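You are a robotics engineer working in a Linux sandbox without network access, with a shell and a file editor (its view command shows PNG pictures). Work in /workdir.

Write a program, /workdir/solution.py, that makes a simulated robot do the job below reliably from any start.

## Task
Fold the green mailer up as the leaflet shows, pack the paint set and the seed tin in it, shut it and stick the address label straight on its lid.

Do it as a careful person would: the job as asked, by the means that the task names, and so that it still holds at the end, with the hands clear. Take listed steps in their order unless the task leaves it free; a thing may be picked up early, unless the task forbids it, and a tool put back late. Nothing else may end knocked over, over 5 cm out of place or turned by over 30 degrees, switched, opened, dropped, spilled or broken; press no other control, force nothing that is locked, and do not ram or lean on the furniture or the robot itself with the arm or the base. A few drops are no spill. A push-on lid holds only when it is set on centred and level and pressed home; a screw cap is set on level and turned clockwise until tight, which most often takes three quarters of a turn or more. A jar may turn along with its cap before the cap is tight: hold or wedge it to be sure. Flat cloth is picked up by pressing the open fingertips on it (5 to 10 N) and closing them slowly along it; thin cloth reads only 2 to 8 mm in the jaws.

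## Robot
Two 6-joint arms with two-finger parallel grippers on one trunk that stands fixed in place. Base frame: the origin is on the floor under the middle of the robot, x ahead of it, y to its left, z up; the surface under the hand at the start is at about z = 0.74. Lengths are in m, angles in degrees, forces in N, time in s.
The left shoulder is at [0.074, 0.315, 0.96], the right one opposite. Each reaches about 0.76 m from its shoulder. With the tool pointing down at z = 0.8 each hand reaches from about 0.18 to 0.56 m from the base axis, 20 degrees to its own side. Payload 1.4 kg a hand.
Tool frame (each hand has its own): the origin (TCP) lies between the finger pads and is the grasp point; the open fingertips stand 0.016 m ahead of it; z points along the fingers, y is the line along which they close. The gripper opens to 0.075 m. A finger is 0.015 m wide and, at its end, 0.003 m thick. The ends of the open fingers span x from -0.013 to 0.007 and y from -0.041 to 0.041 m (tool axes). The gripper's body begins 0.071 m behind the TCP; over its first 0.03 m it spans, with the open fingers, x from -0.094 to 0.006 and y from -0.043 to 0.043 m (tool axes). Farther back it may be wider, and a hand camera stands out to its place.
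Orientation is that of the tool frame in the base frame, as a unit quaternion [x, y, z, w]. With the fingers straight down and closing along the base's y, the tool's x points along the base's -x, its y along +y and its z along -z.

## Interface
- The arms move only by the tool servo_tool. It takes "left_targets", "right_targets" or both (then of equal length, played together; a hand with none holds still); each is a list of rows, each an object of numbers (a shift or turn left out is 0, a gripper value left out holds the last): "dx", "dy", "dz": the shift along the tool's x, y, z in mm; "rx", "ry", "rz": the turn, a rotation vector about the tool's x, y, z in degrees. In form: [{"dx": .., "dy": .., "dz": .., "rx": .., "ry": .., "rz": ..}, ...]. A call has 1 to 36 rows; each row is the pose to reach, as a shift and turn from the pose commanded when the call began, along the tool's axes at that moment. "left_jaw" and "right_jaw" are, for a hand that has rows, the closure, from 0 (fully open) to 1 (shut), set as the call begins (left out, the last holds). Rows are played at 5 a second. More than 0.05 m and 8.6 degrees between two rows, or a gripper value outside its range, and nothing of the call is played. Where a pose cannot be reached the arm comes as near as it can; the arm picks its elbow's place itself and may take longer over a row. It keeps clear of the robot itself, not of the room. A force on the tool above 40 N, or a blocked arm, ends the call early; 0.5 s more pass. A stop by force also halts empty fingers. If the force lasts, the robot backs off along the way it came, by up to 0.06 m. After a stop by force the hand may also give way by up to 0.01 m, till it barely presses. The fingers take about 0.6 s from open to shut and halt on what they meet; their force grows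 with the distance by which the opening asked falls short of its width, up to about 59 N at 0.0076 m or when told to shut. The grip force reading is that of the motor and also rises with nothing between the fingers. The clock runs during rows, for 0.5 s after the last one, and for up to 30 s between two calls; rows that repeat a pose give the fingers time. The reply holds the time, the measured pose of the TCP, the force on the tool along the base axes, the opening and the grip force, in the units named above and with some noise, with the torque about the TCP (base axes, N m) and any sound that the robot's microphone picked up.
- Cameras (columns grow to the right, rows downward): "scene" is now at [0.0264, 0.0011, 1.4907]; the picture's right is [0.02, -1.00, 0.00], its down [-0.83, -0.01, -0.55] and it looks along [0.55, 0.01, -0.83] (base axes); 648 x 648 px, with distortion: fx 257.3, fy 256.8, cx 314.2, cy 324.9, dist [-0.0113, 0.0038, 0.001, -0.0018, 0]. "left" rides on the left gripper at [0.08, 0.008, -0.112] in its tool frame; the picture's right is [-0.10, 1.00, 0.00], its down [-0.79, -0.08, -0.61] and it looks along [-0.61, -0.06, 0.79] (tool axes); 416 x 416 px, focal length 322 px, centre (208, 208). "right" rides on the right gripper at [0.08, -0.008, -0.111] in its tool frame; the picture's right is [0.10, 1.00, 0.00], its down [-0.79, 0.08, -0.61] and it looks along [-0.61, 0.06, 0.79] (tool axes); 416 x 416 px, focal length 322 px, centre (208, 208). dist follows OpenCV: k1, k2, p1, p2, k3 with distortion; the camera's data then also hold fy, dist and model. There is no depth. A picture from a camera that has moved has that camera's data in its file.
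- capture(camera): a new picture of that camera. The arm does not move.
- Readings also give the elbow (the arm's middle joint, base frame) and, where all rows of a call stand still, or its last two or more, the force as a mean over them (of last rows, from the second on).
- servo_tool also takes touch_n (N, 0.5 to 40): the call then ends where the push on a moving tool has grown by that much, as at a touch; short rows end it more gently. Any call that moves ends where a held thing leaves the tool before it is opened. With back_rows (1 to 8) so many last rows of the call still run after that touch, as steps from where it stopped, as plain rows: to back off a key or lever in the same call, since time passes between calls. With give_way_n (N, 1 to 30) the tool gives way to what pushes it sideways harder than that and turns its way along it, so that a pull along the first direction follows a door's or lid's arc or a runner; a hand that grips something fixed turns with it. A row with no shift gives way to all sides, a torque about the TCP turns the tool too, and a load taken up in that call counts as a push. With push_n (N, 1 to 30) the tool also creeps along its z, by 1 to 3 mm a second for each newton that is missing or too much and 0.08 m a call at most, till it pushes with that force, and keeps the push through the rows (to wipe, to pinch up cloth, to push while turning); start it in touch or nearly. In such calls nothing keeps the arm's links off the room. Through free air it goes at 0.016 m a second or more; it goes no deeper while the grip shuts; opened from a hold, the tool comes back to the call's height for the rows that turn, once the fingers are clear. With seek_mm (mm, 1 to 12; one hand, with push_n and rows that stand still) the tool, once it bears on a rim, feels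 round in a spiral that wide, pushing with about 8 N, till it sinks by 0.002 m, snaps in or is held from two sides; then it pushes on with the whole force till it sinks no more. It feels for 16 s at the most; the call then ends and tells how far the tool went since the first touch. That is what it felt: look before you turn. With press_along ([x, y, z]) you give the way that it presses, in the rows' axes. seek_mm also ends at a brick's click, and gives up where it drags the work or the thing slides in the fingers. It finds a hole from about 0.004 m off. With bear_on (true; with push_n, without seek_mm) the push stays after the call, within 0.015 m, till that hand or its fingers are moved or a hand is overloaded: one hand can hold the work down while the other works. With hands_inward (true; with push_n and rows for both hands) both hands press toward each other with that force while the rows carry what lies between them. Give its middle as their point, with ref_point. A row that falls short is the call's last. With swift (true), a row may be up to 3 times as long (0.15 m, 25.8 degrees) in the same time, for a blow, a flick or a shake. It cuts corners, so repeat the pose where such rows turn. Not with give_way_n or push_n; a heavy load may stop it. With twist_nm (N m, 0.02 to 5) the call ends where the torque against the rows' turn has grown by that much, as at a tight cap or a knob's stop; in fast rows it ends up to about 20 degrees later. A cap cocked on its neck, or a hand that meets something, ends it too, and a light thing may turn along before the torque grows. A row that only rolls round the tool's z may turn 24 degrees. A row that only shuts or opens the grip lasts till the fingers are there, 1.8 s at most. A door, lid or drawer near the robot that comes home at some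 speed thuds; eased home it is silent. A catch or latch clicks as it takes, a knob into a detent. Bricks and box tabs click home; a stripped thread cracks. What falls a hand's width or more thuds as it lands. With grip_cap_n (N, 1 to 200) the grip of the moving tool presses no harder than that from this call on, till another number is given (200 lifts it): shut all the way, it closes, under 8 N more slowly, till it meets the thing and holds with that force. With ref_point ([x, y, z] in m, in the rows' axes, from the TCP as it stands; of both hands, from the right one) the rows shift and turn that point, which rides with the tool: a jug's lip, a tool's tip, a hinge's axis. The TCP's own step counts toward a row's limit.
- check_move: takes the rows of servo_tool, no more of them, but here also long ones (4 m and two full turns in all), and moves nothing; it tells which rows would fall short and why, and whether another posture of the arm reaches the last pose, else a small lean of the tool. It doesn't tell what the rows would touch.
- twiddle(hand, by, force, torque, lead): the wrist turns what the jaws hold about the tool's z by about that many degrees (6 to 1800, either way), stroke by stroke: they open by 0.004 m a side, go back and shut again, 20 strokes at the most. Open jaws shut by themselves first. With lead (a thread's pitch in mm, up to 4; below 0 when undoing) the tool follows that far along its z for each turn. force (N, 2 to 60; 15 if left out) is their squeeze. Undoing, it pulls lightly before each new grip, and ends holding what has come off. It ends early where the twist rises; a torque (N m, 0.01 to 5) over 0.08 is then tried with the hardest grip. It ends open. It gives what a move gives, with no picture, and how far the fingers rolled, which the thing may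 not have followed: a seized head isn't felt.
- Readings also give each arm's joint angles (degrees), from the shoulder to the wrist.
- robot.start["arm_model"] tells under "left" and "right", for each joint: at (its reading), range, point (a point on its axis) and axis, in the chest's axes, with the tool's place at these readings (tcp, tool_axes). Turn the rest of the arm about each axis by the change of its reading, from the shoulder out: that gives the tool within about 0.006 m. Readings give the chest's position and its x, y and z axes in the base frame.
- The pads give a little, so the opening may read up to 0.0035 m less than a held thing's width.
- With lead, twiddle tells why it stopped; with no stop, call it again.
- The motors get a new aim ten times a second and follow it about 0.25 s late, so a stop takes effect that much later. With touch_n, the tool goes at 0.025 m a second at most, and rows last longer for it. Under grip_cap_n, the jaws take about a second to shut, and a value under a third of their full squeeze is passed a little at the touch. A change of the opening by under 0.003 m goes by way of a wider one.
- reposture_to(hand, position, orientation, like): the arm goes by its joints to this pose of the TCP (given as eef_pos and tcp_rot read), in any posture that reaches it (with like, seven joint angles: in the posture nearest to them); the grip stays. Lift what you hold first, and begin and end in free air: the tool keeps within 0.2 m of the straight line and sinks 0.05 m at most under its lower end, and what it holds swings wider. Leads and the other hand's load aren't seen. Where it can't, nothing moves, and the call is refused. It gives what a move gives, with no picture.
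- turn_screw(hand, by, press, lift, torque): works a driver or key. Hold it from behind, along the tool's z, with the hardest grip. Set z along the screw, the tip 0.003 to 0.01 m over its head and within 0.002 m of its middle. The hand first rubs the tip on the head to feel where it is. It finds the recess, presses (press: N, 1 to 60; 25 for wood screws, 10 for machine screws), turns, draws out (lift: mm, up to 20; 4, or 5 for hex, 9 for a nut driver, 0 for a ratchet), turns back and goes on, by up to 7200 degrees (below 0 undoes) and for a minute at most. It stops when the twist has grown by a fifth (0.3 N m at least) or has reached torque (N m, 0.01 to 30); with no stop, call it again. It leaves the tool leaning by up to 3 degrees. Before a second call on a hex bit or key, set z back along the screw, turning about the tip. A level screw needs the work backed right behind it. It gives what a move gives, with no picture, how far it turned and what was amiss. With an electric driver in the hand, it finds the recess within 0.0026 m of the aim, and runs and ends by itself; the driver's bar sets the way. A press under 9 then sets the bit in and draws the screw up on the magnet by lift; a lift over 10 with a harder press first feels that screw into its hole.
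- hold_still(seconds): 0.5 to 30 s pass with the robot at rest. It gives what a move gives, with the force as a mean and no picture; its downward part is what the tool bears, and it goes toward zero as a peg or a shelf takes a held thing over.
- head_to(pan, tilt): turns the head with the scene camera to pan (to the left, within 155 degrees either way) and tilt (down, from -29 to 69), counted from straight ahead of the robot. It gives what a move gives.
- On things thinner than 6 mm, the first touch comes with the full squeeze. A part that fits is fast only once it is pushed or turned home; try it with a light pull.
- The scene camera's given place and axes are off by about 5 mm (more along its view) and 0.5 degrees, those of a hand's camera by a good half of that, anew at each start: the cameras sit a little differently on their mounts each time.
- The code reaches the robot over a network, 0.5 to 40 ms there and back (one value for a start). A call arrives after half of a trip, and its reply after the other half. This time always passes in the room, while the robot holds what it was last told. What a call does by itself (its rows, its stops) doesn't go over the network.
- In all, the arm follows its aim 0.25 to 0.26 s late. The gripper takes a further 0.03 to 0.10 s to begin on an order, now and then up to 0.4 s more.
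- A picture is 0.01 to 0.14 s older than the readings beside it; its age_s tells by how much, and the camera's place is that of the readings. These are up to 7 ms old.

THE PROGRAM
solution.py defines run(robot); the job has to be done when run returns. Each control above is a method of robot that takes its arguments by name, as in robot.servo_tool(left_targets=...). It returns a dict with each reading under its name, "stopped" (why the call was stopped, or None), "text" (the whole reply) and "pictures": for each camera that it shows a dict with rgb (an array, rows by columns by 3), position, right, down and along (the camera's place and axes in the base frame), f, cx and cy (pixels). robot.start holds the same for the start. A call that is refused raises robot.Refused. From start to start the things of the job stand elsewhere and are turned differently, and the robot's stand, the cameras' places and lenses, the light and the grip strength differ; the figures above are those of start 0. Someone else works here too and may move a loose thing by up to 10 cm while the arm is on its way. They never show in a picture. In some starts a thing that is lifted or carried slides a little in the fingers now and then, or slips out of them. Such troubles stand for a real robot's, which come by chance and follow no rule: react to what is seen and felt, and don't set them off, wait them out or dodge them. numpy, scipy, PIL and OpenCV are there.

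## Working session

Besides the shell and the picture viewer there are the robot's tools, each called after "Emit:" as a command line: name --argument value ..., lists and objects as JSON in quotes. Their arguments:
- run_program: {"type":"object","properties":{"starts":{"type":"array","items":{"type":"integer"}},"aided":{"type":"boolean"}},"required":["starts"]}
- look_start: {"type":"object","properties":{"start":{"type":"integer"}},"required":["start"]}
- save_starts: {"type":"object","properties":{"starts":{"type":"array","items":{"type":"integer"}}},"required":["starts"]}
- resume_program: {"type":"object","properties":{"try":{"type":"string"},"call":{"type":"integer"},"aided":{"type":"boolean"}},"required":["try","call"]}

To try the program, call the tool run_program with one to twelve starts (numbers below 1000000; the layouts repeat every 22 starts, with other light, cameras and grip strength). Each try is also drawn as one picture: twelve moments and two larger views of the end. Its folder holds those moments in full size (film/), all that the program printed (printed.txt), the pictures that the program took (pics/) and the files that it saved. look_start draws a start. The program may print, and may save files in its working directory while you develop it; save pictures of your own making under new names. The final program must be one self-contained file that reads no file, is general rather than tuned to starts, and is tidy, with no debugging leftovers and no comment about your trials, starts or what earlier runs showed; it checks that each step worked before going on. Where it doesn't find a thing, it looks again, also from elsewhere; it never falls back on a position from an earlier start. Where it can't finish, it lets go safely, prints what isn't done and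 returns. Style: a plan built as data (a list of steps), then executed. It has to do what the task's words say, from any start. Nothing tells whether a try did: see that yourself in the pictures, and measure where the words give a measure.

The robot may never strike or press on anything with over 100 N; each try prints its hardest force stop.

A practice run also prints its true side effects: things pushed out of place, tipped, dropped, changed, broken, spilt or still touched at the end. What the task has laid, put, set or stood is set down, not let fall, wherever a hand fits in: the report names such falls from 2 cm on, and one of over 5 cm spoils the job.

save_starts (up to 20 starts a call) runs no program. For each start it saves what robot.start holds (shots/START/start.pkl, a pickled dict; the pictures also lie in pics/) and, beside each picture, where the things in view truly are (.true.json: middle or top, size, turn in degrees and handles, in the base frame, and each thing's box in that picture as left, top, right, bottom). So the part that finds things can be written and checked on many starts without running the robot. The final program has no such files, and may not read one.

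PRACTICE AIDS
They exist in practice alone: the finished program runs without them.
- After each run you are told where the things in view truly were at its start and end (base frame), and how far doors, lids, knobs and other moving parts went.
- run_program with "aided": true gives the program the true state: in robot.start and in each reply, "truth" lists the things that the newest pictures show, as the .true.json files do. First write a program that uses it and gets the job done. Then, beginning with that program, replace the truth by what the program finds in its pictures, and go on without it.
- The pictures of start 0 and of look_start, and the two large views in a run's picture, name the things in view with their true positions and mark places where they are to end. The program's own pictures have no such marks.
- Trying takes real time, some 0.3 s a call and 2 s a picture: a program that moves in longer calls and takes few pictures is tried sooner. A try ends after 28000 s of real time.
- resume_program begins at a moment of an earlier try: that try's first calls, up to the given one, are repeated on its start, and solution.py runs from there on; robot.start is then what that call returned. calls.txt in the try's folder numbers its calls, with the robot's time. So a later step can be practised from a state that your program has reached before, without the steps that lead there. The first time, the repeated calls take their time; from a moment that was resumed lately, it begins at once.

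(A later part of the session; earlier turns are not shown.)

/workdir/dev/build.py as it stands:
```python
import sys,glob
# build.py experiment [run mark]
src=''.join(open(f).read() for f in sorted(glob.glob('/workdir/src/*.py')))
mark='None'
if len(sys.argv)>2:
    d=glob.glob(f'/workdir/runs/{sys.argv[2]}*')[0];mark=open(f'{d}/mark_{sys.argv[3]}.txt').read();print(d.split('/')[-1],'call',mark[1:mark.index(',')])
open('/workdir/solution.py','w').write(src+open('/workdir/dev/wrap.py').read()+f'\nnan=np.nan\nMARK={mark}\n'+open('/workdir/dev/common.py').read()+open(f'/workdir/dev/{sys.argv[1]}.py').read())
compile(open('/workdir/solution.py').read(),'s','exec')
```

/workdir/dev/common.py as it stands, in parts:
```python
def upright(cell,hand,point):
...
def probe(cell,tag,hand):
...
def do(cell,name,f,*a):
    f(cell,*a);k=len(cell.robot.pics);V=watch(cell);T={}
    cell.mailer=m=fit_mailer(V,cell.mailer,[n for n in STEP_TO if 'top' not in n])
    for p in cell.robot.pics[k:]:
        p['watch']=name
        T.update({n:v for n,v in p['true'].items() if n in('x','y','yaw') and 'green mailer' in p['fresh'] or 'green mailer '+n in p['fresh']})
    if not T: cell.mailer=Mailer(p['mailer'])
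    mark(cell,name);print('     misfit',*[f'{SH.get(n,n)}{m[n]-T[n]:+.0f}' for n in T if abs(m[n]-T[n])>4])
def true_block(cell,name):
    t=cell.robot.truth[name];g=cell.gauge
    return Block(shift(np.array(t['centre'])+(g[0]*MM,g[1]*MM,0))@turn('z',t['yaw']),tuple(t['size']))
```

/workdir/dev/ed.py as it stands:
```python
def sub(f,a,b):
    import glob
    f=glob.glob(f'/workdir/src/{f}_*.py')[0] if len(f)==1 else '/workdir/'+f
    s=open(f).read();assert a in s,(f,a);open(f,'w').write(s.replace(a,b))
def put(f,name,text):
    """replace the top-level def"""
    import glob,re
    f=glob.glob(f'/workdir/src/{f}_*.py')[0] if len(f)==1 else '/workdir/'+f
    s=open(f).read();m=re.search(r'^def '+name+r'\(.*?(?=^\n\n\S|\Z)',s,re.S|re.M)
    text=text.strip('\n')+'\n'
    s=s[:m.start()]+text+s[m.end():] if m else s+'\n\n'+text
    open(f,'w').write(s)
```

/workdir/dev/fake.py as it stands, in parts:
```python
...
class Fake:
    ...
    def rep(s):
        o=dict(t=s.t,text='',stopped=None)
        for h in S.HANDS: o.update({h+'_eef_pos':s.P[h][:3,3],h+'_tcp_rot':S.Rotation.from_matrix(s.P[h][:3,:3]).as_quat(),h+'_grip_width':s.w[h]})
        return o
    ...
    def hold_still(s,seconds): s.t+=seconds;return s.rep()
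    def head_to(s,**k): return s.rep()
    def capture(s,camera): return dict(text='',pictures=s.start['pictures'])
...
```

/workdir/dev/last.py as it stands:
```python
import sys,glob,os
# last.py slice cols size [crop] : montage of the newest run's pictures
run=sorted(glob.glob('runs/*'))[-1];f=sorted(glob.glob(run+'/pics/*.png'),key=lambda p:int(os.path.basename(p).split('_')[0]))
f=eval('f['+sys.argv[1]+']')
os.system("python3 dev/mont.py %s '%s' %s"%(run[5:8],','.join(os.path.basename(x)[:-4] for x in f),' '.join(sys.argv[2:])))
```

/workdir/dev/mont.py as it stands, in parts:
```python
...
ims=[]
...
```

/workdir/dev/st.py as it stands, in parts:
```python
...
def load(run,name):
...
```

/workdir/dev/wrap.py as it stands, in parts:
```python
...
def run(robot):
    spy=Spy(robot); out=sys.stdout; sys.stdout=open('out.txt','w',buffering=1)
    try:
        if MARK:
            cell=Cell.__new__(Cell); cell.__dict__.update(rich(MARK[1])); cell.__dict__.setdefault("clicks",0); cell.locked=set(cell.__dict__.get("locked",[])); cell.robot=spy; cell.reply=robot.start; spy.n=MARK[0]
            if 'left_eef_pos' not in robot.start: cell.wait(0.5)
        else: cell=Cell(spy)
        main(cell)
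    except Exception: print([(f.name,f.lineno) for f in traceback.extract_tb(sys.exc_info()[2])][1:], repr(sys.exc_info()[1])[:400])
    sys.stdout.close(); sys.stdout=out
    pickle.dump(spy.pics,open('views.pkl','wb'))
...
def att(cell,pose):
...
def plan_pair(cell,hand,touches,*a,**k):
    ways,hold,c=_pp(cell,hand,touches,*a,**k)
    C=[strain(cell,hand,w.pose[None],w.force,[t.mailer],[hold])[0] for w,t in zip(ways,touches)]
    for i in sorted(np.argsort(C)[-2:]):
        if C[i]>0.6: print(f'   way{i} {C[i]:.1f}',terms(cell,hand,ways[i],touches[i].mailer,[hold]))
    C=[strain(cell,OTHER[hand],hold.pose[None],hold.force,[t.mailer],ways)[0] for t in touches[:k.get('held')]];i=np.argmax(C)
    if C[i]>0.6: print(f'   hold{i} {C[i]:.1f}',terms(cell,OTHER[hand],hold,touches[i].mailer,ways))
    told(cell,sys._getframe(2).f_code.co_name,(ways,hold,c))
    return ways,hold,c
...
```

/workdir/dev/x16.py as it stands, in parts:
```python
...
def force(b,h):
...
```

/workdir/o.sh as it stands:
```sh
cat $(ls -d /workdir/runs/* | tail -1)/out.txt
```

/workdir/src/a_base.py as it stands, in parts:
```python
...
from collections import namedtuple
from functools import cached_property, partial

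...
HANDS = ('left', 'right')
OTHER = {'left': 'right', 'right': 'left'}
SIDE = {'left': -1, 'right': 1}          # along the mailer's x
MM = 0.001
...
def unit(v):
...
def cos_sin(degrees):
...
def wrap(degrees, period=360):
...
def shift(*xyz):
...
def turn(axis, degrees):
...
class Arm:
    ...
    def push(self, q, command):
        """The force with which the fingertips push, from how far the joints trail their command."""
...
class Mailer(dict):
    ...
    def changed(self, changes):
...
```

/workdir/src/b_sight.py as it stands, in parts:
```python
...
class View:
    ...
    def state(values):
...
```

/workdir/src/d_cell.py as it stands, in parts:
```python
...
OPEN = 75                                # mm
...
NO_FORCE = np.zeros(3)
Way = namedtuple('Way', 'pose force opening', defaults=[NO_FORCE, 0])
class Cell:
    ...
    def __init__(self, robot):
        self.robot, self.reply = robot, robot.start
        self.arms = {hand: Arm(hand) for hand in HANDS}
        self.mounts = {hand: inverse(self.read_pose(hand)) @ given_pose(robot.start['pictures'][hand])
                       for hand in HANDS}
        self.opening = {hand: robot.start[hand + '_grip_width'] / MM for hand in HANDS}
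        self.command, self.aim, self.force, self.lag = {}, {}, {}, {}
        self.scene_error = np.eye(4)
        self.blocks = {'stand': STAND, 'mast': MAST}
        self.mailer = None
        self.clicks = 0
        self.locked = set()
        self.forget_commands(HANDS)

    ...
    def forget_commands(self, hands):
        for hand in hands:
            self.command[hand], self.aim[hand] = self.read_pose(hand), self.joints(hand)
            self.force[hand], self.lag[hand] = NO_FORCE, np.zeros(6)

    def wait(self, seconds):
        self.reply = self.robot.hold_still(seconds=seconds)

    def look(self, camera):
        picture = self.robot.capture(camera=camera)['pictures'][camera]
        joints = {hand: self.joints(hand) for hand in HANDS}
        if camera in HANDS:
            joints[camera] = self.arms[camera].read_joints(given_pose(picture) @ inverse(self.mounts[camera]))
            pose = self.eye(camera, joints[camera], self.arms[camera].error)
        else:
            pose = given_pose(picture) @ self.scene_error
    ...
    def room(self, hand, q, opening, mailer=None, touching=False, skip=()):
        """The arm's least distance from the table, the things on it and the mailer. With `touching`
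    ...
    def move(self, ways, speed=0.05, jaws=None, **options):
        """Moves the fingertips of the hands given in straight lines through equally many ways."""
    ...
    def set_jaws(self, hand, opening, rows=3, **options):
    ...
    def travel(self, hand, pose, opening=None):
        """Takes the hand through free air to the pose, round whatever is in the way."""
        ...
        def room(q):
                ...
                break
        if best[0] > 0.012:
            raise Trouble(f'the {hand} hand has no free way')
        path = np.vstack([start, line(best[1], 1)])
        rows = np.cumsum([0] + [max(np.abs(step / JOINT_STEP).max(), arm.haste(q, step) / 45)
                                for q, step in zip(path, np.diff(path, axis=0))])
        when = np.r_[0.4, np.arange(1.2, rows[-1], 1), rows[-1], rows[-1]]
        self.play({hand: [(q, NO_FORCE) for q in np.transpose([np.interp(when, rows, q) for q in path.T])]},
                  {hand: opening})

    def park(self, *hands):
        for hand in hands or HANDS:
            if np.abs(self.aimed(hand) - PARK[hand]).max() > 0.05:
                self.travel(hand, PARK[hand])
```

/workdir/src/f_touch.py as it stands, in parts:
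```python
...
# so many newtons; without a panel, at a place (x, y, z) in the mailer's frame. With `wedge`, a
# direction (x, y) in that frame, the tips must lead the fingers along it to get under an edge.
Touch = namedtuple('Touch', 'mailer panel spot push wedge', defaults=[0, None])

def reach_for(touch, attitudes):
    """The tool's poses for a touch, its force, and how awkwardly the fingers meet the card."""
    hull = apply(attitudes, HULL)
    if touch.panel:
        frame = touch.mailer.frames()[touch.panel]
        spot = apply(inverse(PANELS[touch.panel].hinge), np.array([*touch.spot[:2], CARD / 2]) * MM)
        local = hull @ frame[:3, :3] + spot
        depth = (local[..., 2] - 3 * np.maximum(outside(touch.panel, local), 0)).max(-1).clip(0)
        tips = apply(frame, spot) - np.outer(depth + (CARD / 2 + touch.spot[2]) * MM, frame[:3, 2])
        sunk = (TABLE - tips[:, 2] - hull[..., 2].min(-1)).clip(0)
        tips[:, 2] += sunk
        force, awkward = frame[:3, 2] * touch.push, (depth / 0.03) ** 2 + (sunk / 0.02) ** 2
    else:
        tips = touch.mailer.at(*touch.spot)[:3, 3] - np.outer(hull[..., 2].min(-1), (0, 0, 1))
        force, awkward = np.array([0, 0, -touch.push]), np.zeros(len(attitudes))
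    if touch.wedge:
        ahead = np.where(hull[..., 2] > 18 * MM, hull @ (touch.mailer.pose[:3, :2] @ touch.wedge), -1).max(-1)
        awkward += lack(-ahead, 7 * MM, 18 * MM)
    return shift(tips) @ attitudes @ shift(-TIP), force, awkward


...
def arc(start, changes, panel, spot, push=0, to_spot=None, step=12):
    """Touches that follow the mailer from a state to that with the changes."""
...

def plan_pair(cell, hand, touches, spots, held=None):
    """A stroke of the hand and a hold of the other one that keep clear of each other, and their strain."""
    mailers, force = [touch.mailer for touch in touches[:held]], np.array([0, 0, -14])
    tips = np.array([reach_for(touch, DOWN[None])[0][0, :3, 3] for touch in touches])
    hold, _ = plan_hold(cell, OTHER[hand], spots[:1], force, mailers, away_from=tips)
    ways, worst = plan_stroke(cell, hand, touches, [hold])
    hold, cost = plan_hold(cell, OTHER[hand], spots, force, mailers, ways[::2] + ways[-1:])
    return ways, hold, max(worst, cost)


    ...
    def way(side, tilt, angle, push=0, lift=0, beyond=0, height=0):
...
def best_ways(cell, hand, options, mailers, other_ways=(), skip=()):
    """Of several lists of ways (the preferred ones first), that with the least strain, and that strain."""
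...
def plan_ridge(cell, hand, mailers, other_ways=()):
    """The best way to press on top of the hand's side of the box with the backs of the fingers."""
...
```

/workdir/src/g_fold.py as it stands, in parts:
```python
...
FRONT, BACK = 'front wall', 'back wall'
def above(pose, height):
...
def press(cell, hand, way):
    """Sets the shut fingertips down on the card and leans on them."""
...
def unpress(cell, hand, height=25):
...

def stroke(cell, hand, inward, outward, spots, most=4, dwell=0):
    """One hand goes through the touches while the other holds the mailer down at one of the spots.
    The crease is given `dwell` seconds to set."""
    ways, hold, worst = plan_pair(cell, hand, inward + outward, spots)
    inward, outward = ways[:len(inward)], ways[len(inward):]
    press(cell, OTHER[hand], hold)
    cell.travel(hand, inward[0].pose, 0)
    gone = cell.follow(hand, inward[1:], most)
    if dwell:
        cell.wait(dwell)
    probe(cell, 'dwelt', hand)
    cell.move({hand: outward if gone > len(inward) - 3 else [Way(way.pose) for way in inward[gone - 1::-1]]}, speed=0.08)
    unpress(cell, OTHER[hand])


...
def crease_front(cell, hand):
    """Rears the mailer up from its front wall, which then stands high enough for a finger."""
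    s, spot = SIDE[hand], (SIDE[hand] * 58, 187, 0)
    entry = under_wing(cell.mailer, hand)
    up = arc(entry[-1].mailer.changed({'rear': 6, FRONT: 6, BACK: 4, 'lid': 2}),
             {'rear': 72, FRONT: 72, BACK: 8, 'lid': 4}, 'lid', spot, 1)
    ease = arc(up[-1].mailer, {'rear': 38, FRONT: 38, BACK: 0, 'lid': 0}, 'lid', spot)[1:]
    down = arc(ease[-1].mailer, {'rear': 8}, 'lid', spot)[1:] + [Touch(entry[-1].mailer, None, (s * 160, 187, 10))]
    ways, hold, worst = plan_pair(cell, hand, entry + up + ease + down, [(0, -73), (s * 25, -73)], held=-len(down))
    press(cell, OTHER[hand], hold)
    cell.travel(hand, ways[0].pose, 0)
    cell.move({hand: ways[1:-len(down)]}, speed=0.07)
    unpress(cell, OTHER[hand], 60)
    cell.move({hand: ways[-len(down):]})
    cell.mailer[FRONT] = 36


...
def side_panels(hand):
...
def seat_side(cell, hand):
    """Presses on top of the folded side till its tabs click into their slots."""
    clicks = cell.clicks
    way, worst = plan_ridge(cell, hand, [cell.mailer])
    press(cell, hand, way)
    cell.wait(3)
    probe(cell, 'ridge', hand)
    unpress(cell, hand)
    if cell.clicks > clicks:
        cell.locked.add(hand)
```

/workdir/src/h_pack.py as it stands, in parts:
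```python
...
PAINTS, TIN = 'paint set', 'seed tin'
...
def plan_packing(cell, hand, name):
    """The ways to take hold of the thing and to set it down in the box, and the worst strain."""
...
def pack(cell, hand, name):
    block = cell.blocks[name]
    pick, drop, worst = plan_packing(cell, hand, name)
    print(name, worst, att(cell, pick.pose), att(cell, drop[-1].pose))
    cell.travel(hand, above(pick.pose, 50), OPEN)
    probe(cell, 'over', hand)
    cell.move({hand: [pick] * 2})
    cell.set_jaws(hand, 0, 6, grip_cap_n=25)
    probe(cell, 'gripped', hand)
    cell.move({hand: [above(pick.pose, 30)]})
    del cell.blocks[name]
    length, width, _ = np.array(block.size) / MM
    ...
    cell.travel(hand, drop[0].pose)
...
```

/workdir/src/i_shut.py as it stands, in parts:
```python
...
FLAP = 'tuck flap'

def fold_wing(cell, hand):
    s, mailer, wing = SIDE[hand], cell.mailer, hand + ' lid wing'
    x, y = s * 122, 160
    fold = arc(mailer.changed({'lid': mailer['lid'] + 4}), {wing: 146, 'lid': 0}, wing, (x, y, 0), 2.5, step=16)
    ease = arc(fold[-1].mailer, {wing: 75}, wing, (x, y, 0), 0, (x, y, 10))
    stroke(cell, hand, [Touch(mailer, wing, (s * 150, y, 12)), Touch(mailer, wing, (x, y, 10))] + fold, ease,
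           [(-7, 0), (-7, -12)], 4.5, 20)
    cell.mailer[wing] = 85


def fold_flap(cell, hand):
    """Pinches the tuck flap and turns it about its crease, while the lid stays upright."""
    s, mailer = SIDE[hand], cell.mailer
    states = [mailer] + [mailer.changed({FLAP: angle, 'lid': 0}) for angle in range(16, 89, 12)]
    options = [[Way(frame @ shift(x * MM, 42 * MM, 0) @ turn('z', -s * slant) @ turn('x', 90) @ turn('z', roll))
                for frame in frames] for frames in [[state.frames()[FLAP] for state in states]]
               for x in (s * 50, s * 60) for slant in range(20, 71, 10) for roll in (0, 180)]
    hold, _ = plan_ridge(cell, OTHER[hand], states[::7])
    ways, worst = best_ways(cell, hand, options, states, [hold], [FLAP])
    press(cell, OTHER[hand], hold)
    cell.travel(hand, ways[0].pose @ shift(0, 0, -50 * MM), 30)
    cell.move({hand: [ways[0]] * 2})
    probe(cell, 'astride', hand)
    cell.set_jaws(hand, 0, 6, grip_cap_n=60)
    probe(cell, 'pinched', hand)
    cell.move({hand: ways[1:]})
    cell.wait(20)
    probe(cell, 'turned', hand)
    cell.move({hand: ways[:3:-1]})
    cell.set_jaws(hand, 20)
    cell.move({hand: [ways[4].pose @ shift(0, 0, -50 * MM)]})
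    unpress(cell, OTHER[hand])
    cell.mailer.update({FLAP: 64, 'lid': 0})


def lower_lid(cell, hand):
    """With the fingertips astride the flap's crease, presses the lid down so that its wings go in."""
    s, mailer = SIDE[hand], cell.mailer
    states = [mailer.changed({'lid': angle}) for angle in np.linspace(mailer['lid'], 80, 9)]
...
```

```bash
cd /workdir && cat > tmp/e.py <<'EOF'
exec(open('dev/ed.py').read())
sub('d',"        self.locked = set()\n","        self.locked, self.unsure = set(), set()\n")
sub('d',"""            self.force[hand], self.lag[hand] = NO_FORCE, np.zeros(6)
""","""            self.force[hand], self.lag[hand] = NO_FORCE, np.zeros(6)
            self.unsure.add(hand)

    def restate_command(self, hand):
        \"\"\"Rows count from the last command, which a stop leaves uncertain; this gives it anew.\"\"\"
        pose = self.command[hand]
        with suppress(self.robot.Refused):
            self.reply = self.robot.reposture_to(hand=hand, position=pose[:3, 3].tolist(),
                                                 orientation=Rotation.from_matrix(pose[:3, :3]).as_quat().tolist(),
                                                 like=list(map(float, self.reply[hand + '_joint angles'])))
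            self.unsure.discard(hand)
""")
sub('d',"""                  {hand: opening})
""","""                  {hand: opening})
        if hand in self.unsure and room(goal) > 0.015:
            probe(self, 'unsure', hand)
            self.restate_command(hand)
            probe(self, 'sure', hand)
""")
sub('a',"from functools","from contextlib import suppress\nfrom functools")
sub('dev/wrap.py','cell.locked=set(','cell.unsure=set(cell.__dict__.get("unsure",HANDS)); cell.locked=set(')
sub('g',"        cell.locked.add(hand)\n","        cell.locked.update(side_panels(hand))\n        cell.mailer.update(zip(side_panels(hand), (90, 84, 96, 90, 90)))\n")
sub('dev/common.py',"if 'top' not in n]","if 'top' not in n and n not in cell.locked]")
sub('h',"""    block = cell.blocks[name]
    pick, drop, worst = plan_packing(cell, hand, name)
    print(name, worst, att(cell, pick.pose), att(cell, drop[-1].pose))
    cell.travel(hand, above(pick.pose, 50), OPEN)
    probe(cell, 'over', hand)
""","""    for _ in range(4):
        block = cell.blocks[name]
        pick, drop, worst = plan_packing(cell, hand, name)
        print(name, worst, att(cell, pick.pose), att(cell, drop[-1].pose))
        cell.travel(hand, above(pick.pose, 50), OPEN)
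        probe(cell, 'over', hand)
        cell.look('scene');cell.blocks[name] = true_block(cell, name)
        if np.abs(cell.blocks[name].pose - block.pose).max() < 0.005:
            break
""")
put('i','fold_wing','''
def fold_wing(cell, hand):
    """The lid bends forwards and then backwards under the push."""
    s, mailer, wing = SIDE[hand], cell.mailer, hand + ' lid wing'
    x, y = s * 122, 180
    fold = [Touch(mailer.changed({wing: angle, 'lid': mailer['lid'] + 13 * cos_sin(angle)[0]}), wing, (x, y, 0), 3)
            for angle in np.linspace(mailer[wing] + 14, 146, 10)]
    ease = arc(fold[-1].mailer, {wing: 75, 'lid': mailer['lid']}, wing, (x, y, 0), 0, (x, y, 10))
    stroke(cell, hand, [Touch(mailer, wing, spot) for spot in ((s * 150, y, 12), (x, y, 10), (x, y, 0))] + fold, ease,
           [(-5, 0), (-5, 12)], 4.5, 20)
    cell.mailer[wing] = 85
''')
EOF
python3 tmp/e.py
cat > dev/f12.py <<'EOF'
QUIET=['a']
def main(cell):
    for h in HANDS: cell.locked.update(side_panels(h));cell.mailer.update(zip(side_panels(h), (90, 84, 96, 90, 90)))
    do(cell,'paints',pack,'left',PAINTS)
    for h in HANDS:
        do(cell,'w'+h,fold_wing,h)
        assert cell.mailer[h+' lid wing']>70
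    do(cell,'flap',fold_flap,'left')
    assert cell.mailer[FLAP]>35
    do(cell,'lower',lower_lid,'left')
    assert cell.mailer['lid']>30
    do(cell,'tuck',tuck_flap,'left')
    assert cell.mailer[FLAP]>80
    do(cell,'shut',press_lid,'left')
EOF
sed -i "s/    def head_to(s/    def reposture_to(s,**k): return s.rep()\n    def head_to(s/; s/h+'_grip_width':s.w\[h\]/h+'_grip_width':s.w[h],h+'_joint angles':[0]*7/" dev/fake.py
python3 -c "
import pickle;print([k for k in pickle.load(open('shots/16/start.pkl','rb'))])"
python3 dev/build.py f12 059 tin && python3 dev/fake.py | grep -v ' #[0-9]* ' | grep -v misfit
```

```text
['stopped', 'text', 't', 'left_eef_pos', 'left_tcp_rot', 'left_force', 'left_ft_torque', 'left_grip_width', 'left_grasp_force', 'left_joint angles', 'left_elbow', 'right_eef_pos', 'right_tcp_rot', 'right_force', 'right_ft_torque', 'right_grip_width', 'right_grasp_force', 'right_joint angles', 'right_elbow', 'chest position', 'chest axes', 'head pan, tilt', 'pictures', 'arm_model']
059_start16 call 930
paint set 0.6648197204457541 [lean30@-79 cam@-79] [lean30@-90 cam@-90]
[('main', 1606), ('do', 1593), ('pack', 1354), ('true_block', 1601)] KeyError('paint set')
 cpu 0
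```

```bash
cd /workdir && sed -i 's/^    t=cell.robot.truth\[name\];g=cell.gauge/    if name not in cell.robot.truth: return cell.blocks[name]\n&/' dev/common.py && tail -5 dev/common.py && grep -c restate_command src/d_cell.py && python3 dev/build.py f12 059 tin && python3 dev/fake.py | grep -v ' #[0-9]* ' | grep -v misfit
```

```text
    mark(cell,name);print('     misfit',*[f'{SH.get(n,n)}{m[n]-T[n]:+.0f}' for n in T if abs(m[n]-T[n])>4])
def true_block(cell,name):
    if name not in cell.robot.truth: return cell.blocks[name]
    t=cell.robot.truth[name];g=cell.gauge
    return Block(shift(np.array(t['centre'])+(g[0]*MM,g[1]*MM,0))@turn('z',t['yaw']),tuple(t['size']))
2
059_start16 call 930
paint set 0.6648197204457541 [lean30@-79 cam@-79] [lean30@-90 cam@-90]
   hold0 1.6 [lean40@-108 cam@-124] J6:32 F#15:4 ap31 sag84
fold_wing strain 1.53 hold [lean40@-108 cam@-124] [-5. -0.] push [lean60@180 cam@-49]
   hold0 1.6 [lean40@-72 cam@-38] J6:32 F#16:3 ap47 sag94
fold_wing strain 1.62 hold [lean40@-72 cam@-38] [-5. -0.] push [lean50@15 cam@-142] [lean60@-0 cam@-131]
plan_ridge best 11 0.33 [lean40@-0 cam@-143] [lean40@-0 cam@-143]
fold_flap best 22 0.69 [lean70@-180 cam@-1] [lean89@-160 cam@-70]
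lower_lid best 6 0.09 [lean30@180 cam@180] [lean30@180 cam@180]
0.03537518284522997 0.01026296765903001 [lean50@15 cam@-75] [lean50@-90 cam@180] [lean50@-90 cam@180] [lean50@-90 cam@180] [lean50@-90 cam@180]
 cpu 44
```

```bash
cd /workdir && cat > tmp/e.py <<'EOF'
exec(open('dev/ed.py').read())
sub('f',"def plan_pair(cell, hand, touches, spots, held=None):","def plan_pair(cell, hand, touches, spots, held=slice(None)):")
sub('f',"touches[:held]]","touches[held]]")
sub('g',"held=-len(down))","held=slice(-len(down)))")
sub('g',"spots, most=4, dwell=0):","spots, most=4, dwell=0, held=slice(None)):")
sub('g',"plan_pair(cell, hand, inward + outward, spots)","plan_pair(cell, hand, inward + outward, spots, held=held)")
sub('i',"[(-5, 0), (-5, 12)], 4.5, 20)","[(-5, 0), (-5, -10), (-5, 10)], 4.5, 20, slice(-len(ease), None))")
sub('dev/wrap.py',"for t in touches[:k.get('held')]]","for t in touches[k.get('held',slice(None))]]")
EOF
python3 tmp/e.py; python3 dev/build.py f12 059 tin
```

```text
059_start16 call 930
```

Emit:
resume_program --try "059_start16" --call 930 --aided true

```text
start 16: the program ran to its end; ended at 1458 s after 154 calls; force stops 0; side effects: none; picture: runs/060_start16/film.png
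truly, at the start (base frame, m): green mailer middle [0.44, 0.021, 0.741], turned -94.0 degrees; paint set middle [0.459, 0.448, 0.758], turned 6.0 degrees; green mailer inside top [0.444, 0.021, 0.743], turned -94.0 degrees; seed tin middle [0.468, 0.358, 0.758], turned 6.0 degrees; address label middle [0.467, -0.293, 0.815], turned -100.0 degrees; green mailer left front ear middle [0.36, 0.141, 0.741], turned to -0.0 degrees (shut 90.0, open 0.0); green mailer left wall top middle [0.45, 0.181, 0.741], turned to 0.0 degrees (shut 90.0, open 0.0); green mailer left inner wall middle [0.452, 0.215, 0.741], turned to 0.0 degrees (shut 90.0, open 0.0); green mailer left outer wall middle [0.447, 0.146, 0.741], turned to -0.0 degrees (shut 90.0, open 0.0); green mailer front wall middle [0.352, 0.026, 0.741], turned to 0.0 degrees (shut 90.0, open 0.0); green mailer left back ear middle [0.533, 0.13, 0.741], turned to 0.0 degrees (shut 90.0, open 0.0); label feeder middle [0.511, -0.301, 0.777], turned -100.0 degrees; gift board middle [0.464, 0.4, 0.744], turned 6.0 degrees; green mailer back wall middle [0.528, 0.016, 0.741], turned to -0.0 degrees (shut 90.0, open 0.0); green mailer right inner wall middle [0.428, -0.173, 0.741], turned to 0.0 degrees (shut 90.0, open 0.0); green mailer right front ear middle [0.346, -0.088, 0.741], turned to -0.0 degrees (shut 90.0, open 0.0)
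truly, at the end (base frame, m): green mailer middle [0.41, 0.017, 0.741], turned -101.0 degrees; paint set middle [0.417, 0.059, 0.752], turned -11.0 degrees; green mailer inside top [0.414, 0.016, 0.743], turned -101.0 degrees; seed tin middle [0.426, -0.018, 0.752], turned -20.0 degrees; address label middle [0.467, -0.293, 0.815], turned -100.0 degrees; green mailer right lid wing middle [0.434, -0.094, 0.859], turned to 19.1 degrees (shut 90.0, open 0.0); green mailer left lid wing middle [0.455, 0.092, 0.859], turned to 88.2 degrees (shut 90.0, open 0.0); green mailer right wall top middle [0.392, -0.071, 0.805], turned to 80.4 degrees (shut 90.0, open 0.0); green mailer tuck flap middle [0.459, 0.007, 0.942], turned to -1.4 degrees (shut 90.0, open 0.0); green mailer left wall top middle [0.428, 0.106, 0.805], turned to 81.7 degrees (shut 90.0, open 0.0); green mailer right outer wall middle [0.392, -0.075, 0.773], turned to 89.6 degrees (shut 90.0, open 0.0); green mailer right inner wall middle [0.393, -0.068, 0.775], turned to 98.8 degrees (shut 90.0, open 0.0); green mailer left front ear middle [0.394, 0.112, 0.774], turned to 89.5 degrees (shut 90.0, open 0.0); green mailer right front ear middle [0.358, -0.064, 0.774], turned to 89.5 degrees (shut 90.0, open 0.0); green mailer lid middle [0.462, 0.007, 0.859], turned to 1.4 degrees (shut 90.0, open 0.0); green mailer left outer wall middle [0.429, 0.109, 0.773], turned to 89.6 degrees (shut 90.0, open 0.0)
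truly, parts that move: green mailer left front ear turns from 90 (shut) to 0 (open) degrees: -0 at the start, -0 to 89.5 on the way, 89.5 at the end; green mailer left wall top turns from 90 (shut) to 0 (open) degrees: 0 at the start, 0 to 81.9 on the way, 81.7 at the end; green mailer left inner wall turns from 90 (shut) to 0 (open) degrees: 0 at the start, 0 to 97.6 on the way, 97.6 at the end; green mailer left outer wall turns from 90 (shut) to 0 (open) degrees: -0 at the start, -0 to 89.6 on the way, 89.6 at the end; green mailer front wall turns from 90 (shut) to 0 (open) degrees: 0 at the start, 0 to 84.3 on the way, 84.2 at the end; green mailer left back ear turns from 90 (shut) to 0 (open) degrees: 0 at the start, 0 to 89.5 on the way, 89.5 at the end; green mailer back wall turns from 90 (shut) to 0 (open) degrees: -0 at the start, -0 to 91.2 on the way, 91.2 at the end; green mailer right inner wall turns from 90 (shut) to 0 (open) degrees: 0 at the start, 0 to 99.2 on the way, 98.8 at the end
```

```bash
cd /workdir && sh o.sh && python3 dev/last.py -8: 4 300 200,200,260
```

```text
paint set 0.6648197204457541 [lean30@-79 cam@-79] [lean30@-90 cam@-90]
1284 #933 unsure l[-442,3,67] e[-3,-3,2] F[0.5,2.3,-1.7] w75 x=410 y=16 yaw=-95 F=84 B=88 Rfe=90 Ro=90 Rt=80 Ri=99
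1284 #935 sure l[-441,7,66] e[-2,1,0] F[0.2,0.3,0.1] w75 
1284 #936 over l[-441,7,66] e[-2,1,0] F[0.2,0.3,0.1] w75 
paint set 0.6648197204457541 [lean30@-79 cam@-79] [lean30@-90 cam@-90]
1286 #940 over l[-385,21,65] e[1,-1,-1] F[0.2,-0.6,0.8] w75 Lw=22
1292 #946 gripped l[-386,21,14] e[0,0,-2] F[0.3,-0.8,1.5] w33 Lo=90
1297 #951 carried l[-43,1,92] e[-1,-3,-3] F[-0.2,-0.2,0.7] w33 Lfe=90 Lbe=90 Lt=82 Li=97
1300 #956 down l[-44,-1,7] e[-2,-5,-2] F[0.2,0.6,-2.0] w33 
1305 #963 unsure r[201,-10,226] e[1,0,-1] F[-0.9,1.0,-0.6] w0 x=408 y=22 yaw=-98
1306 #965 sure r[201,-9,225] e[0,1,-1] F[-0.3,0.3,-0.2] w0 
1312 #970 == paints Rbe=90
     misfit
   hold0 1.2 [lean30@-67 cam@-93] J3:64 paint set#2:10 ap33 sag100
fold_wing strain 1.23 hold [lean30@-67 cam@-93] [ -5. -10.] push [lean60@-167 cam@-68] [lean60@-180 cam@-74] [lean60@-167 cam@-68]
1334 #979 f l[-125,65,124] e[1,0,-1] F[-0.6,-1.1,-0.1] w0 
1335 #982 f l[-121,55,125] e[1,0,0] F[-0.6,-1.0,0.0] w0 
1336 #985 f l[-114,28,120] e[5,-6,-2] F[0.7,-0.7,-0.1] w0 Lw=50
1338 #988 f l[-113,29,121] e[1,0,-1] F[0.5,-1.1,0.1] w0 
1338 #991 f l[-108,25,122] e[-1,1,-1] F[1.2,-1.0,0.1] w0 Lw=57
1339 #994 f l[-100,22,122] e[0,-1,-2] F[1.3,-1.2,0.4] w0 Lw=70
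1340 #997 f l[-92,22,124] e[0,-1,-2] F[1.5,-0.9,0.5] w0 Lw=81
1340 #1000 f l[-82,23,125] e[0,-1,-2] F[1.4,0.0,0.5] w0 Lw=94
1341 #1003 f l[-74,28,129] e[-1,0,0] F[2.1,1.4,0.4] w0 lid=-4 Lw=104
1343 #1006 f l[-65,32,128] e[1,-1,-2] F[1.9,1.5,0.3] w0 Lw=120
1344 #1009 f l[-59,40,127] e[0,0,-3] F[1.5,1.5,0.2] w0 lid=-6 Lw=134
1345 #1012 f l[-54,47,127] e[-1,0,-3] F[1.6,2.2,0.2] w0 B=86 Lw=148
1365 #1014 dwelt l[-53,47,127] e[-1,1,-2] F[1.2,1.7,0.1] w0 
1380 #1025 == wleft Lw=88
     misfit
   hold0 0.9 [lean20@-150 cam@163] J6:46 paint set#3:8 ap36 sag78
fold_wing strain 0.92 hold [lean20@-150 cam@163] [ -5. -10.] push [lean60@13 cam@-84] [lean70@-11 cam@-103] [lean80@-11 cam@-102]
1404 #1036 f r[121,86,120] e[0,0,-2] F[0.6,-0.4,0.1] w0 
1405 #1039 f r[122,76,124] e[0,0,1] F[0.0,-0.2,-0.1] w0 
1408 #1042 f r[121,47,124] e[-1,-6,0] F[-0.9,-1.8,-0.5] w0 B=90 Rw=13
1410 #1045 f r[121,46,124] e[0,2,1] F[-1.2,-2.2,-0.4] w0 
1411 #1048 f r[116,40,125] e[-1,3,1] F[-1.6,-2.5,-0.4] w0 Rw=24
1411 #1051 f r[109,36,128] e[-1,4,4] F[-2.4,-2.4,-0.2] w0 Rw=36
1412 #1054 f r[101,37,127] e[1,9,1] F[-3.4,-2.7,0.3] w0 Rw=44
1413 #1057 f r[91,47,132] e[1,18,3] F[-3.8,-3.7,-0.5] w0 Rw=30
1414 #1060 f r[80,51,134] e[2,19,3] F[-3.7,-2.7,-0.5] w0 lid=7 Rw=19
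1415 #1063 f r[72,54,133] e[3,17,2] F[-3.3,-1.6,-1.0] w0 
1416 #1066 f r[63,59,132] e[3,14,1] F[-2.1,-0.7,-0.1] w0 
1417 #1069 f r[55,62,131] e[2,9,0] F[-0.4,-0.9,-0.6] w0 lid=4
1438 #1071 dwelt r[54,62,131] e[1,9,0] F[-0.3,-1.0,-0.6] w0 
1458 #1084 == wright x=402 yaw=-101 lid=1
     misfit
[('main', 1610)] AssertionError()
```

```bash
cd /workdir && cat > tmp/e.py <<'EOF'
exec(open('dev/ed.py').read())
sub('f',"""along it to get under an edge.
Touch = namedtuple('Touch', 'mailer panel spot push wedge', defaults=[0, None])""","""along it to get under an edge. With
# `point`, a direction (x, y, z), the fingers should point that way.
Touch = namedtuple('Touch', 'mailer panel spot push wedge point', defaults=[0, None, None])""")
sub('f',"""    return shift(tips) @ attitudes""","""    if touch.point:
        awkward += 8 * (1 - attitudes[:, :3, 2] @ touch.mailer.pose[:3, :3] @ unit(touch.point))
    return shift(tips) @ attitudes""")
put('i','fold_wing','''
def fold_wing(cell, hand):
    """At first the fingers bear on the wing's edge, which bends the lid least."""
    s, mailer, wing = SIDE[hand], cell.mailer, hand + ' lid wing'
    x, y, hooked = s * 121, 176, (-s, 1, -0.6)
    entry = [Touch(mailer, wing, spot, point=hooked) for spot in ((s * 150, y, 22), (x, y, 10), (x, y, 0))]
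    fold = [Touch(mailer.changed({wing: angle, 'lid': mailer['lid'] + 12 * cos_sin(angle)[0]}), wing, (x, y, 0), 2,
                  point=hooked if angle < 60 else None) for angle in np.linspace(mailer[wing] + 14, 146, 11)]
    ease = arc(fold[-1].mailer, {wing: 75, 'lid': mailer['lid']}, wing, (x, y, 0), 0, (x, y, 10))
    stroke(cell, hand, entry + fold, ease, [(-5, 0), (-5, -10), (-5, 10)], 4.5, 20, slice(-len(ease), None))
    cell.mailer[wing] = 87
''')
sub('dev/f12.py',"""    do(cell,'paints',pack,'left',PAINTS)
    for h in HANDS:
""","""    for h in ['right']:
""")
sub('d',"""            probe(self, 'unsure', hand)
""","")
sub('d',"""            probe(self, 'sure', hand)
""","")
EOF
python3 tmp/e.py; python3 dev/build.py f12 060 wleft
```

```text
060_start16 call 1025
```

Emit:
resume_program --try "060_start16" --call 1025 --aided true

```text
start 16: the program ran to its end; ended at 1464 s after 66 calls; force stops 0; side effects: kit box right roll is still touched; picture: runs/061_start16/film.png
truly, at the start (base frame, m): green mailer middle [0.44, 0.021, 0.741], turned -94.0 degrees; paint set middle [0.459, 0.448, 0.758], turned 6.0 degrees; green mailer inside top [0.444, 0.021, 0.743], turned -94.0 degrees; seed tin middle [0.468, 0.358, 0.758], turned 6.0 degrees; address label middle [0.467, -0.293, 0.815], turned -100.0 degrees; green mailer left front ear middle [0.36, 0.141, 0.741], turned to -0.0 degrees (shut 90.0, open 0.0); green mailer left wall top middle [0.45, 0.181, 0.741], turned to 0.0 degrees (shut 90.0, open 0.0); green mailer left inner wall middle [0.452, 0.215, 0.741], turned to 0.0 degrees (shut 90.0, open 0.0); green mailer left outer wall middle [0.447, 0.146, 0.741], turned to -0.0 degrees (shut 90.0, open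 0.0); green mailer front wall middle [0.352, 0.026, 0.741], turned to 0.0 degrees (shut 90.0, open 0.0); green mailer left back ear middle [0.533, 0.13, 0.741], turned to 0.0 degrees (shut 90.0, open 0.0); label feeder middle [0.511, -0.301, 0.777], turned -100.0 degrees; gift board middle [0.464, 0.4, 0.744], turned 6.0 degrees; green mailer back wall middle [0.528, 0.016, 0.741], turned to -0.0 degrees (shut 90.0, open 0.0); green mailer right inner wall middle [0.428, -0.173, 0.741], turned to 0.0 degrees (shut 90.0, open 0.0); green mailer right front ear middle [0.346, -0.088, 0.741], turned to -0.0 degrees (shut 90.0, open 0.0)
truly, at the end (base frame, m): green mailer middle [0.416, 0.017, 0.741], turned -98.0 degrees; paint set middle [0.42, 0.059, 0.752], turned -7.0 degrees; green mailer inside top [0.42, 0.017, 0.743], turned -98.0 degrees; seed tin middle [0.433, -0.017, 0.752], turned -16.0 degrees; address label middle [0.467, -0.293, 0.815], turned -100.0 degrees; green mailer right wall top middle [0.404, -0.072, 0.805], turned to 82.2 degrees (shut 90.0, open 0.0); green mailer right inner wall middle [0.405, -0.068, 0.774], turned to 97.0 degrees (shut 90.0, open 0.0); green mailer right outer wall middle [0.404, -0.075, 0.773], turned to 90.0 degrees (shut 90.0, open 0.0); green mailer right front ear middle [0.37, -0.068, 0.774], turned to 89.6 degrees (shut 90.0, open 0.0); green mailer right back ear middle [0.439, -0.076, 0.774], turned to 90.5 degrees (shut 90.0, open 0.0); green mailer right lid wing middle [0.454, -0.069, 0.862], turned to 93.0 degrees (shut 90.0, open 0.0); green mailer front wall middle [0.357, 0.025, 0.773], turned to 84.2 degrees (shut 90.0, open 0.0); green mailer back wall middle [0.476, 0.009, 0.773], turned to 83.3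 degrees (shut 90.0, open 0.0); green mailer lid middle [0.487, 0.008, 0.858], turned to -1.5 degrees (shut 90.0, open 0.0); green mailer left wall top middle [0.428, 0.107, 0.805], turned to 81.8 degrees (shut 90.0, open 0.0); green mailer left inner wall middle [0.427, 0.103, 0.775], turned to 97.5 degrees (shut 90.0, open 0.0)
truly, parts that move: green mailer left front ear turns from 90 (shut) to 0 (open) degrees: -0 at the start, -0 to 89.5 on the way, 89.4 at the end; green mailer left wall top turns from 90 (shut) to 0 (open) degrees: 0 at the start, 0 to 81.9 on the way, 81.8 at the end; green mailer left inner wall turns from 90 (shut) to 0 (open) degrees: 0 at the start, 0 to 97.5 on the way, 97.5 at the end; green mailer left outer wall turns from 90 (shut) to 0 (open) degrees: -0 at the start, -0 to 89.6 on the way, 89.5 at the end; green mailer front wall turns from 90 (shut) to 0 (open) degrees: 0 at the start, 0 to 84.3 on the way, 84.2 at the end; green mailer left back ear turns from 90 (shut) to 0 (open) degrees: 0 at the start, 0 to 89.5 on the way, 89.4 at the end; green mailer back wall turns from 90 (shut) to 0 (open) degrees: -0 at the start, -0 to 87.6 on the way, 83.3 at the end; green mailer right inner wall turns from 90 (shut) to 0 (open) degrees: 0 at the start, 0 to 99.2 on the way, 97 at the end
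```

```bash
cd /workdir && sh o.sh && python3 dev/last.py -8: 4 300 200,200,260
```

```text
   hold0 0.9 [lean20@-150 cam@163] J6:46 paint set#3:8 ap36 sag78
fold_wing strain 0.89 hold [lean20@-150 cam@163] [ -5. -10.] push [lean70@-45 cam@-135] [lean60@-39 cam@-132] [lean70@-11 cam@-108]
1406 #1036 f r[120,100,116] e[0,0,0] F[0.3,-0.3,0.0] w0 x=408 y=22 yaw=-98 F=84 B=86 Lfe=90 Lo=90 Lt=82 Li=98 Rfe=90 Ro=90 Rt=80 Ri=99
1407 #1039 f r[119,89,117] e[-1,-1,0] F[0.7,-0.3,0.5] w0 
1408 #1042 f r[123,58,117] e[0,-5,-4] F[-0.5,-1.5,0.2] w0 Rbe=90 Rw=19
1409 #1045 f r[122,50,117] e[0,-1,-3] F[-0.9,-1.2,0.3] w0 Rw=27
1410 #1048 f r[117,41,117] e[0,1,-3] F[-0.7,-1.4,0.4] w0 Rw=37
1411 #1051 f r[114,37,117] e[3,3,-3] F[-1.4,-1.8,0.9] w0 Rw=43
1412 #1054 f r[105,35,122] e[1,4,0] F[-2.2,-2.2,-0.3] w0 Rw=56
1413 #1057 f r[95,32,122] e[0,3,-1] F[-2.9,-1.0,0.5] w0 Lbe=90 Rw=76
1414 #1060 f r[84,32,124] e[-2,2,-2] F[-1.6,-0.7,0.8] w0 Rw=96
1415 #1063 f r[77,36,124] e[2,3,-2] F[-2.6,0.2,0.6] w0 Rw=108
1416 #1066 f r[71,42,125] e[3,4,-2] F[-3.4,0.4,-0.5] w0 lid=-2 Rw=127
1416 #1069 f r[63,48,124] e[2,4,-3] F[-2.6,1.2,-0.1] w0 lid=-6 Rw=149
1417 #1072 f r[54,54,122] e[0,2,-4] F[-0.6,1.5,0.1] w0 B=83 Rw=155
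1438 #1074 dwelt r[54,54,122] e[0,3,-4] F[-0.7,1.5,0.3] w0 
1458 #1087 == wright Lw=88 Rw=93
     misfit
plan_ridge best 11 0.25 [lean40@-0 cam@-143] [lean40@-0 cam@-143]
fold_flap best 8 0.33 [lean60@176 cam@12] [lean86@-150 cam@-60]
[('main', 1611), ('do', 1594), ('fold_flap', 1404), ('travel', 789)] Trouble('the left hand cannot reach')
```

```bash
cd /workdir && cat > tmp/e.py <<'EOF'
exec(open('dev/ed.py').read())
put('i','fold_flap','''
def fold_flap(cell, hand):
    """Pinches the tuck flap and turns it about its crease, while the lid stays upright."""
    s, mailer = SIDE[hand], cell.mailer
    stages = [(mailer, 45), (mailer, 0)] + [(mailer.changed({FLAP: angle, 'lid': 0}), back) for angle, back in zip(
        (*np.linspace(mailer[FLAP] + 15, 176 - mailer[BACK], 7), 72, 58, 58), (0,) * 9 + (45,))]
    states = [state for state, _ in stages]
    frames = [state.frames()[FLAP] for state in states]
    options = [[Way(frame @ shift(s * x * MM, 42 * MM, 0) @ turn('z', -s * slant) @ turn('x', 90) @ turn('z', roll)
                    @ shift(0, 0, -back * MM)) for frame, (_, back) in zip(frames, stages)]
               for slant in range(40, 71, 10) for x in (60, 50) for roll in (0, 180)]
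    hold, _ = plan_ridge(cell, OTHER[hand], states[::8])
    ways, worst = best_ways(cell, hand, options, states, [hold], [FLAP])
    press(cell, OTHER[hand], hold)
    cell.travel(hand, ways[0].pose, 30)
    cell.move({hand: [ways[1]] * 2})
    probe(cell, 'astride', hand)
    cell.set_jaws(hand, 0, 6, grip_cap_n=60)
    probe(cell, 'pinched', hand)
    cell.move({hand: ways[2:-3]})
    cell.wait(20)
    probe(cell, 'turned', hand)
    cell.move({hand: ways[-3:-1]})
    cell.set_jaws(hand, 20)
    cell.move({hand: ways[-1:]})
    unpress(cell, OTHER[hand])
    cell.mailer.update({FLAP: 55, 'lid': 0})
''')
sub('dev/f12.py',"for h in ['right']:","for h in []:")
EOF
python3 tmp/e.py; python3 dev/build.py f12 061 wright;  python3 dev/fake.py | grep -v ' #[0-9]* ' | grep -v misfit
```

```text
061_start16 call 1087
plan_ridge best 11 0.25 [lean40@-0 cam@-143] [lean40@-0 cam@-143]
fold_flap best 14 1.17 [lean70@177 cam@19] [lean78@-164 cam@-65]
lower_lid best 8 0.29 [lean40@180 cam@180] [lean40@180 cam@180]
0.03970349272042369 0.010705695665907643 [lean60@26 cam@-34] [lean50@-90 cam@180] [lean50@-90 cam@180] [lean50@-90 cam@180] [lean50@-90 cam@180]
 cpu 21
```

Emit:
resume_program --try "061_start16" --call 1087 --aided true

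```text
start 16: the program ran to its end; ended at 1627 s after 130 calls; force stops 0; side effects: none; picture: runs/062_start16/film.png
truly, at the start (base frame, m): green mailer middle [0.44, 0.021, 0.741], turned -94.0 degrees; paint set middle [0.459, 0.448, 0.758], turned 6.0 degrees; green mailer inside top [0.444, 0.021, 0.743], turned -94.0 degrees; seed tin middle [0.468, 0.358, 0.758], turned 6.0 degrees; address label middle [0.467, -0.293, 0.815], turned -100.0 degrees; green mailer left front ear middle [0.36, 0.141, 0.741], turned to -0.0 degrees (shut 90.0, open 0.0); green mailer left wall top middle [0.45, 0.181, 0.741], turned to 0.0 degrees (shut 90.0, open 0.0); green mailer left inner wall middle [0.452, 0.215, 0.741], turned to 0.0 degrees (shut 90.0, open 0.0); green mailer left outer wall middle [0.447, 0.146, 0.741], turned to -0.0 degrees (shut 90.0, open 0.0); green mailer front wall middle [0.352, 0.026, 0.741], turned to 0.0 degrees (shut 90.0, open 0.0); green mailer left back ear middle [0.533, 0.13, 0.741], turned to 0.0 degrees (shut 90.0, open 0.0); label feeder middle [0.511, -0.301, 0.777], turned -100.0 degrees; gift board middle [0.464, 0.4, 0.744], turned 6.0 degrees; green mailer back wall middle [0.528, 0.016, 0.741], turned to -0.0 degrees (shut 90.0, open 0.0); green mailer right inner wall middle [0.428, -0.173, 0.741], turned to 0.0 degrees (shut 90.0, open 0.0); green mailer right front ear middle [0.346, -0.088, 0.741], turned to -0.0 degrees (shut 90.0, open 0.0)
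truly, at the end (base frame, m): green mailer middle [0.423, 0.015, 0.741], turned -100.0 degrees; paint set middle [0.43, 0.059, 0.752], turned -10.0 degrees; green mailer inside top [0.427, 0.014, 0.743], turned -100.0 degrees; address label middle [0.467, -0.293, 0.815], turned -100.0 degrees; green mailer right lid wing middle [0.412, -0.066, 0.826], turned to 92.8 degrees (shut 90.0, open 0.0); green mailer right wall top middle [0.407, -0.074, 0.805], turned to 83.8 degrees (shut 90.0, open 0.0); green mailer left lid wing middle [0.442, 0.095, 0.826], turned to 88.4 degrees (shut 90.0, open 0.0); green mailer tuck flap middle [0.376, 0.023, 0.877], turned to 50.1 degrees (shut 90.0, open 0.0); green mailer left wall top middle [0.439, 0.103, 0.805], turned to 81.7 degrees (shut 90.0, open 0.0); green mailer right outer wall middle [0.406, -0.077, 0.773], turned to 89.5 degrees (shut 90.0, open 0.0); green mailer right inner wall middle [0.408, -0.07, 0.774], turned to 95.5 degrees (shut 90.0, open 0.0); green mailer right front ear middle [0.373, -0.068, 0.774], turned to 89.5 degrees (shut 90.0, open 0.0); green mailer left front ear middle [0.405, 0.109, 0.774], turned to 89.5 degrees (shut 90.0, open 0.0); green mailer left outer wall middle [0.44, 0.107, 0.773], turned to 89.6 degrees (shut 90.0, open 0.0); green mailer left inner wall middle [0.439, 0.1, 0.775], turned to 97.6 degrees (shut 90.0, open 0.0); green mailer lid middle [0.443, 0.011, 0.842], turned to 49.5 degrees (shut 90.0, open 0.0)
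truly, parts that move: green mailer left front ear turns from 90 (shut) to 0 (open) degrees: -0 at the start, -0 to 89.5 on the way, 89.5 at the end; green mailer left wall top turns from 90 (shut) to 0 (open) degrees: 0 at the start, 0 to 81.8 on the way, 81.7 at the end; green mailer left inner wall turns from 90 (shut) to 0 (open) degrees: 0 at the start, 0 to 97.6 on the way, 97.6 at the end; green mailer left outer wall turns from 90 (shut) to 0 (open) degrees: -0 at the start, -0 to 89.6 on the way, 89.6 at the end; green mailer front wall turns from 90 (shut) to 0 (open) degrees: 0 at the start, 0 to 84.3 on the way, 84.1 at the end; green mailer left back ear turns from 90 (shut) to 0 (open) degrees: 0 at the start, 0 to 89.5 on the way, 89.5 at the end; green mailer back wall turns from 90 (shut) to 0 (open) degrees: -0 at the start, -0 to 87 on the way, 87 at the end; green mailer right inner wall turns from 90 (shut) to 0 (open) degrees: 0 at the start, 0 to 99.1 on the way, 95.5 at the end
```

```bash
cd /workdir && sh o.sh && python3 dev/last.py -8: 4 300 200,200,260
```

```text
plan_ridge best 11 0.25 [lean40@-0 cam@-143] [lean40@-0 cam@-143]
fold_flap best 14 1.17 [lean70@177 cam@19] [lean78@-164 cam@-65]
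1473 #1098 pinched l[-37,86,208] e[0,0,-1] F[-1.1,-2.8,0.3] w2 x=408 y=22 yaw=-98 F=84 B=83 lid=-2 Lw=88 Rfe=90 Rbe=90 Ro=90 Rt=83 Ri=96 Rw=93
1500 #1102 turned l[-36,35,177] e[0,-4,1] F[0.6,1.2,0.9] w2 lid=4 tuck=86
1513 #1117 == flap tuck=50 Lfe=90 Lo=90 Lt=82
     misfit
lower_lid best 8 0.28 [lean40@-180 cam@-180] [lean40@-180 cam@-180]
1527 #1124 f l[-18,83,177] e[-3,8,4] F[0.4,-1.0,-6.2] w20 Lbe=89 Li=98
1529 #1127 f l[-18,64,176] e[-3,7,3] F[0.5,-0.9,-7.0] w20 lid=13
1530 #1130 f l[-19,41,172] e[-3,3,1] F[0.8,-0.1,-7.1] w20 B=86 lid=22
1531 #1133 f l[-20,6,153] e[-5,-14,-12] F[-0.3,1.2,-4.5] w20 lid=44
1532 #1136 f l[-19,-2,148] e[-3,-6,-8] F[-0.4,0.1,-2.9] w20 lid=48
1534 #1139 f l[-18,-10,141] e[-2,1,-3] F[0.2,-0.2,-1.9] w20 lid=54
1535 #1142 f l[-18,-19,130] e[-2,4,0] F[0.3,-0.8,-1.4] w20 lid=61
1536 #1145 f l[-17,-28,117] e[-2,5,3] F[0.9,-0.4,-2.2] w20 lid=68
1537 #1148 f l[-18,-36,95] e[-2,4,-2] F[0.0,-0.5,-1.2] w20 lid=81
1572 #1160 == lower 
     misfit
0.025819111018451628 0.010679108169434641 [lean60@26 cam@-34] [lean50@-90 cam@180] [lean50@-90 cam@180] [lean50@-90 cam@180] [lean50@-90 cam@180] [lean50@-90 cam@180]
1599 #1171 tuck l[-8,-56,134] e[-2,-3,-5] F[0.0,0.0,-0.3] w0 lid=52
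1600 #1174 tuck l[-8,-57,127] e[-2,-4,-6] F[-0.1,0.6,-1.1] w0 x=410 lid=55 tuck=53
1601 #1177 tuck l[-9,-55,121] e[-3,-4,-6] F[0.0,1.4,-1.5] w0 x=413 lid=58
1602 #1180 tuck l[-10,-51,115] e[-4,-3,-6] F[0.1,1.2,-1.1] w0 x=419 lid=60 tuck=55
1602 #1183 tuck l[-8,-43,113] e[-2,1,-3] F[0.2,1.2,-0.9] w0 x=427 y=19
1603 #1186 tuck l[-8,-36,113] e[-2,4,1] F[0.5,1.5,-0.4] w0 x=433 tuck=57
1604 #1189 tuck l[-7,-27,115] e[-1,8,5] F[0.2,1.0,-0.7] w0 x=439 y=16
1605 #1192 tuck l[-5,-32,106] e[1,9,7] F[0.1,1.3,-1.0] w0 lid=65
1606 #1195 tuck l[-5,-35,93] e[1,10,7] F[0.2,0.4,-0.6] w0 lid=70
1607 #1198 tuck l[-5,-38,82] e[1,10,7] F[0.1,0.3,-1.0] w0 lid=75
1608 #1201 tuck l[-9,-55,86] e[-3,-2,1] F[-0.1,0.8,-1.2] w0 x=420 y=20 yaw=-100 lid=74
1609 #1204 tuck l[-5,-72,94] e[1,0,1] F[0.0,1.0,-1.0] w0 x=412 lid=68 tuck=55
1627 #1217 == tuck x=415 lid=50 tuck=50
     misfit F+20
[('main', 1619)] AssertionError()
```

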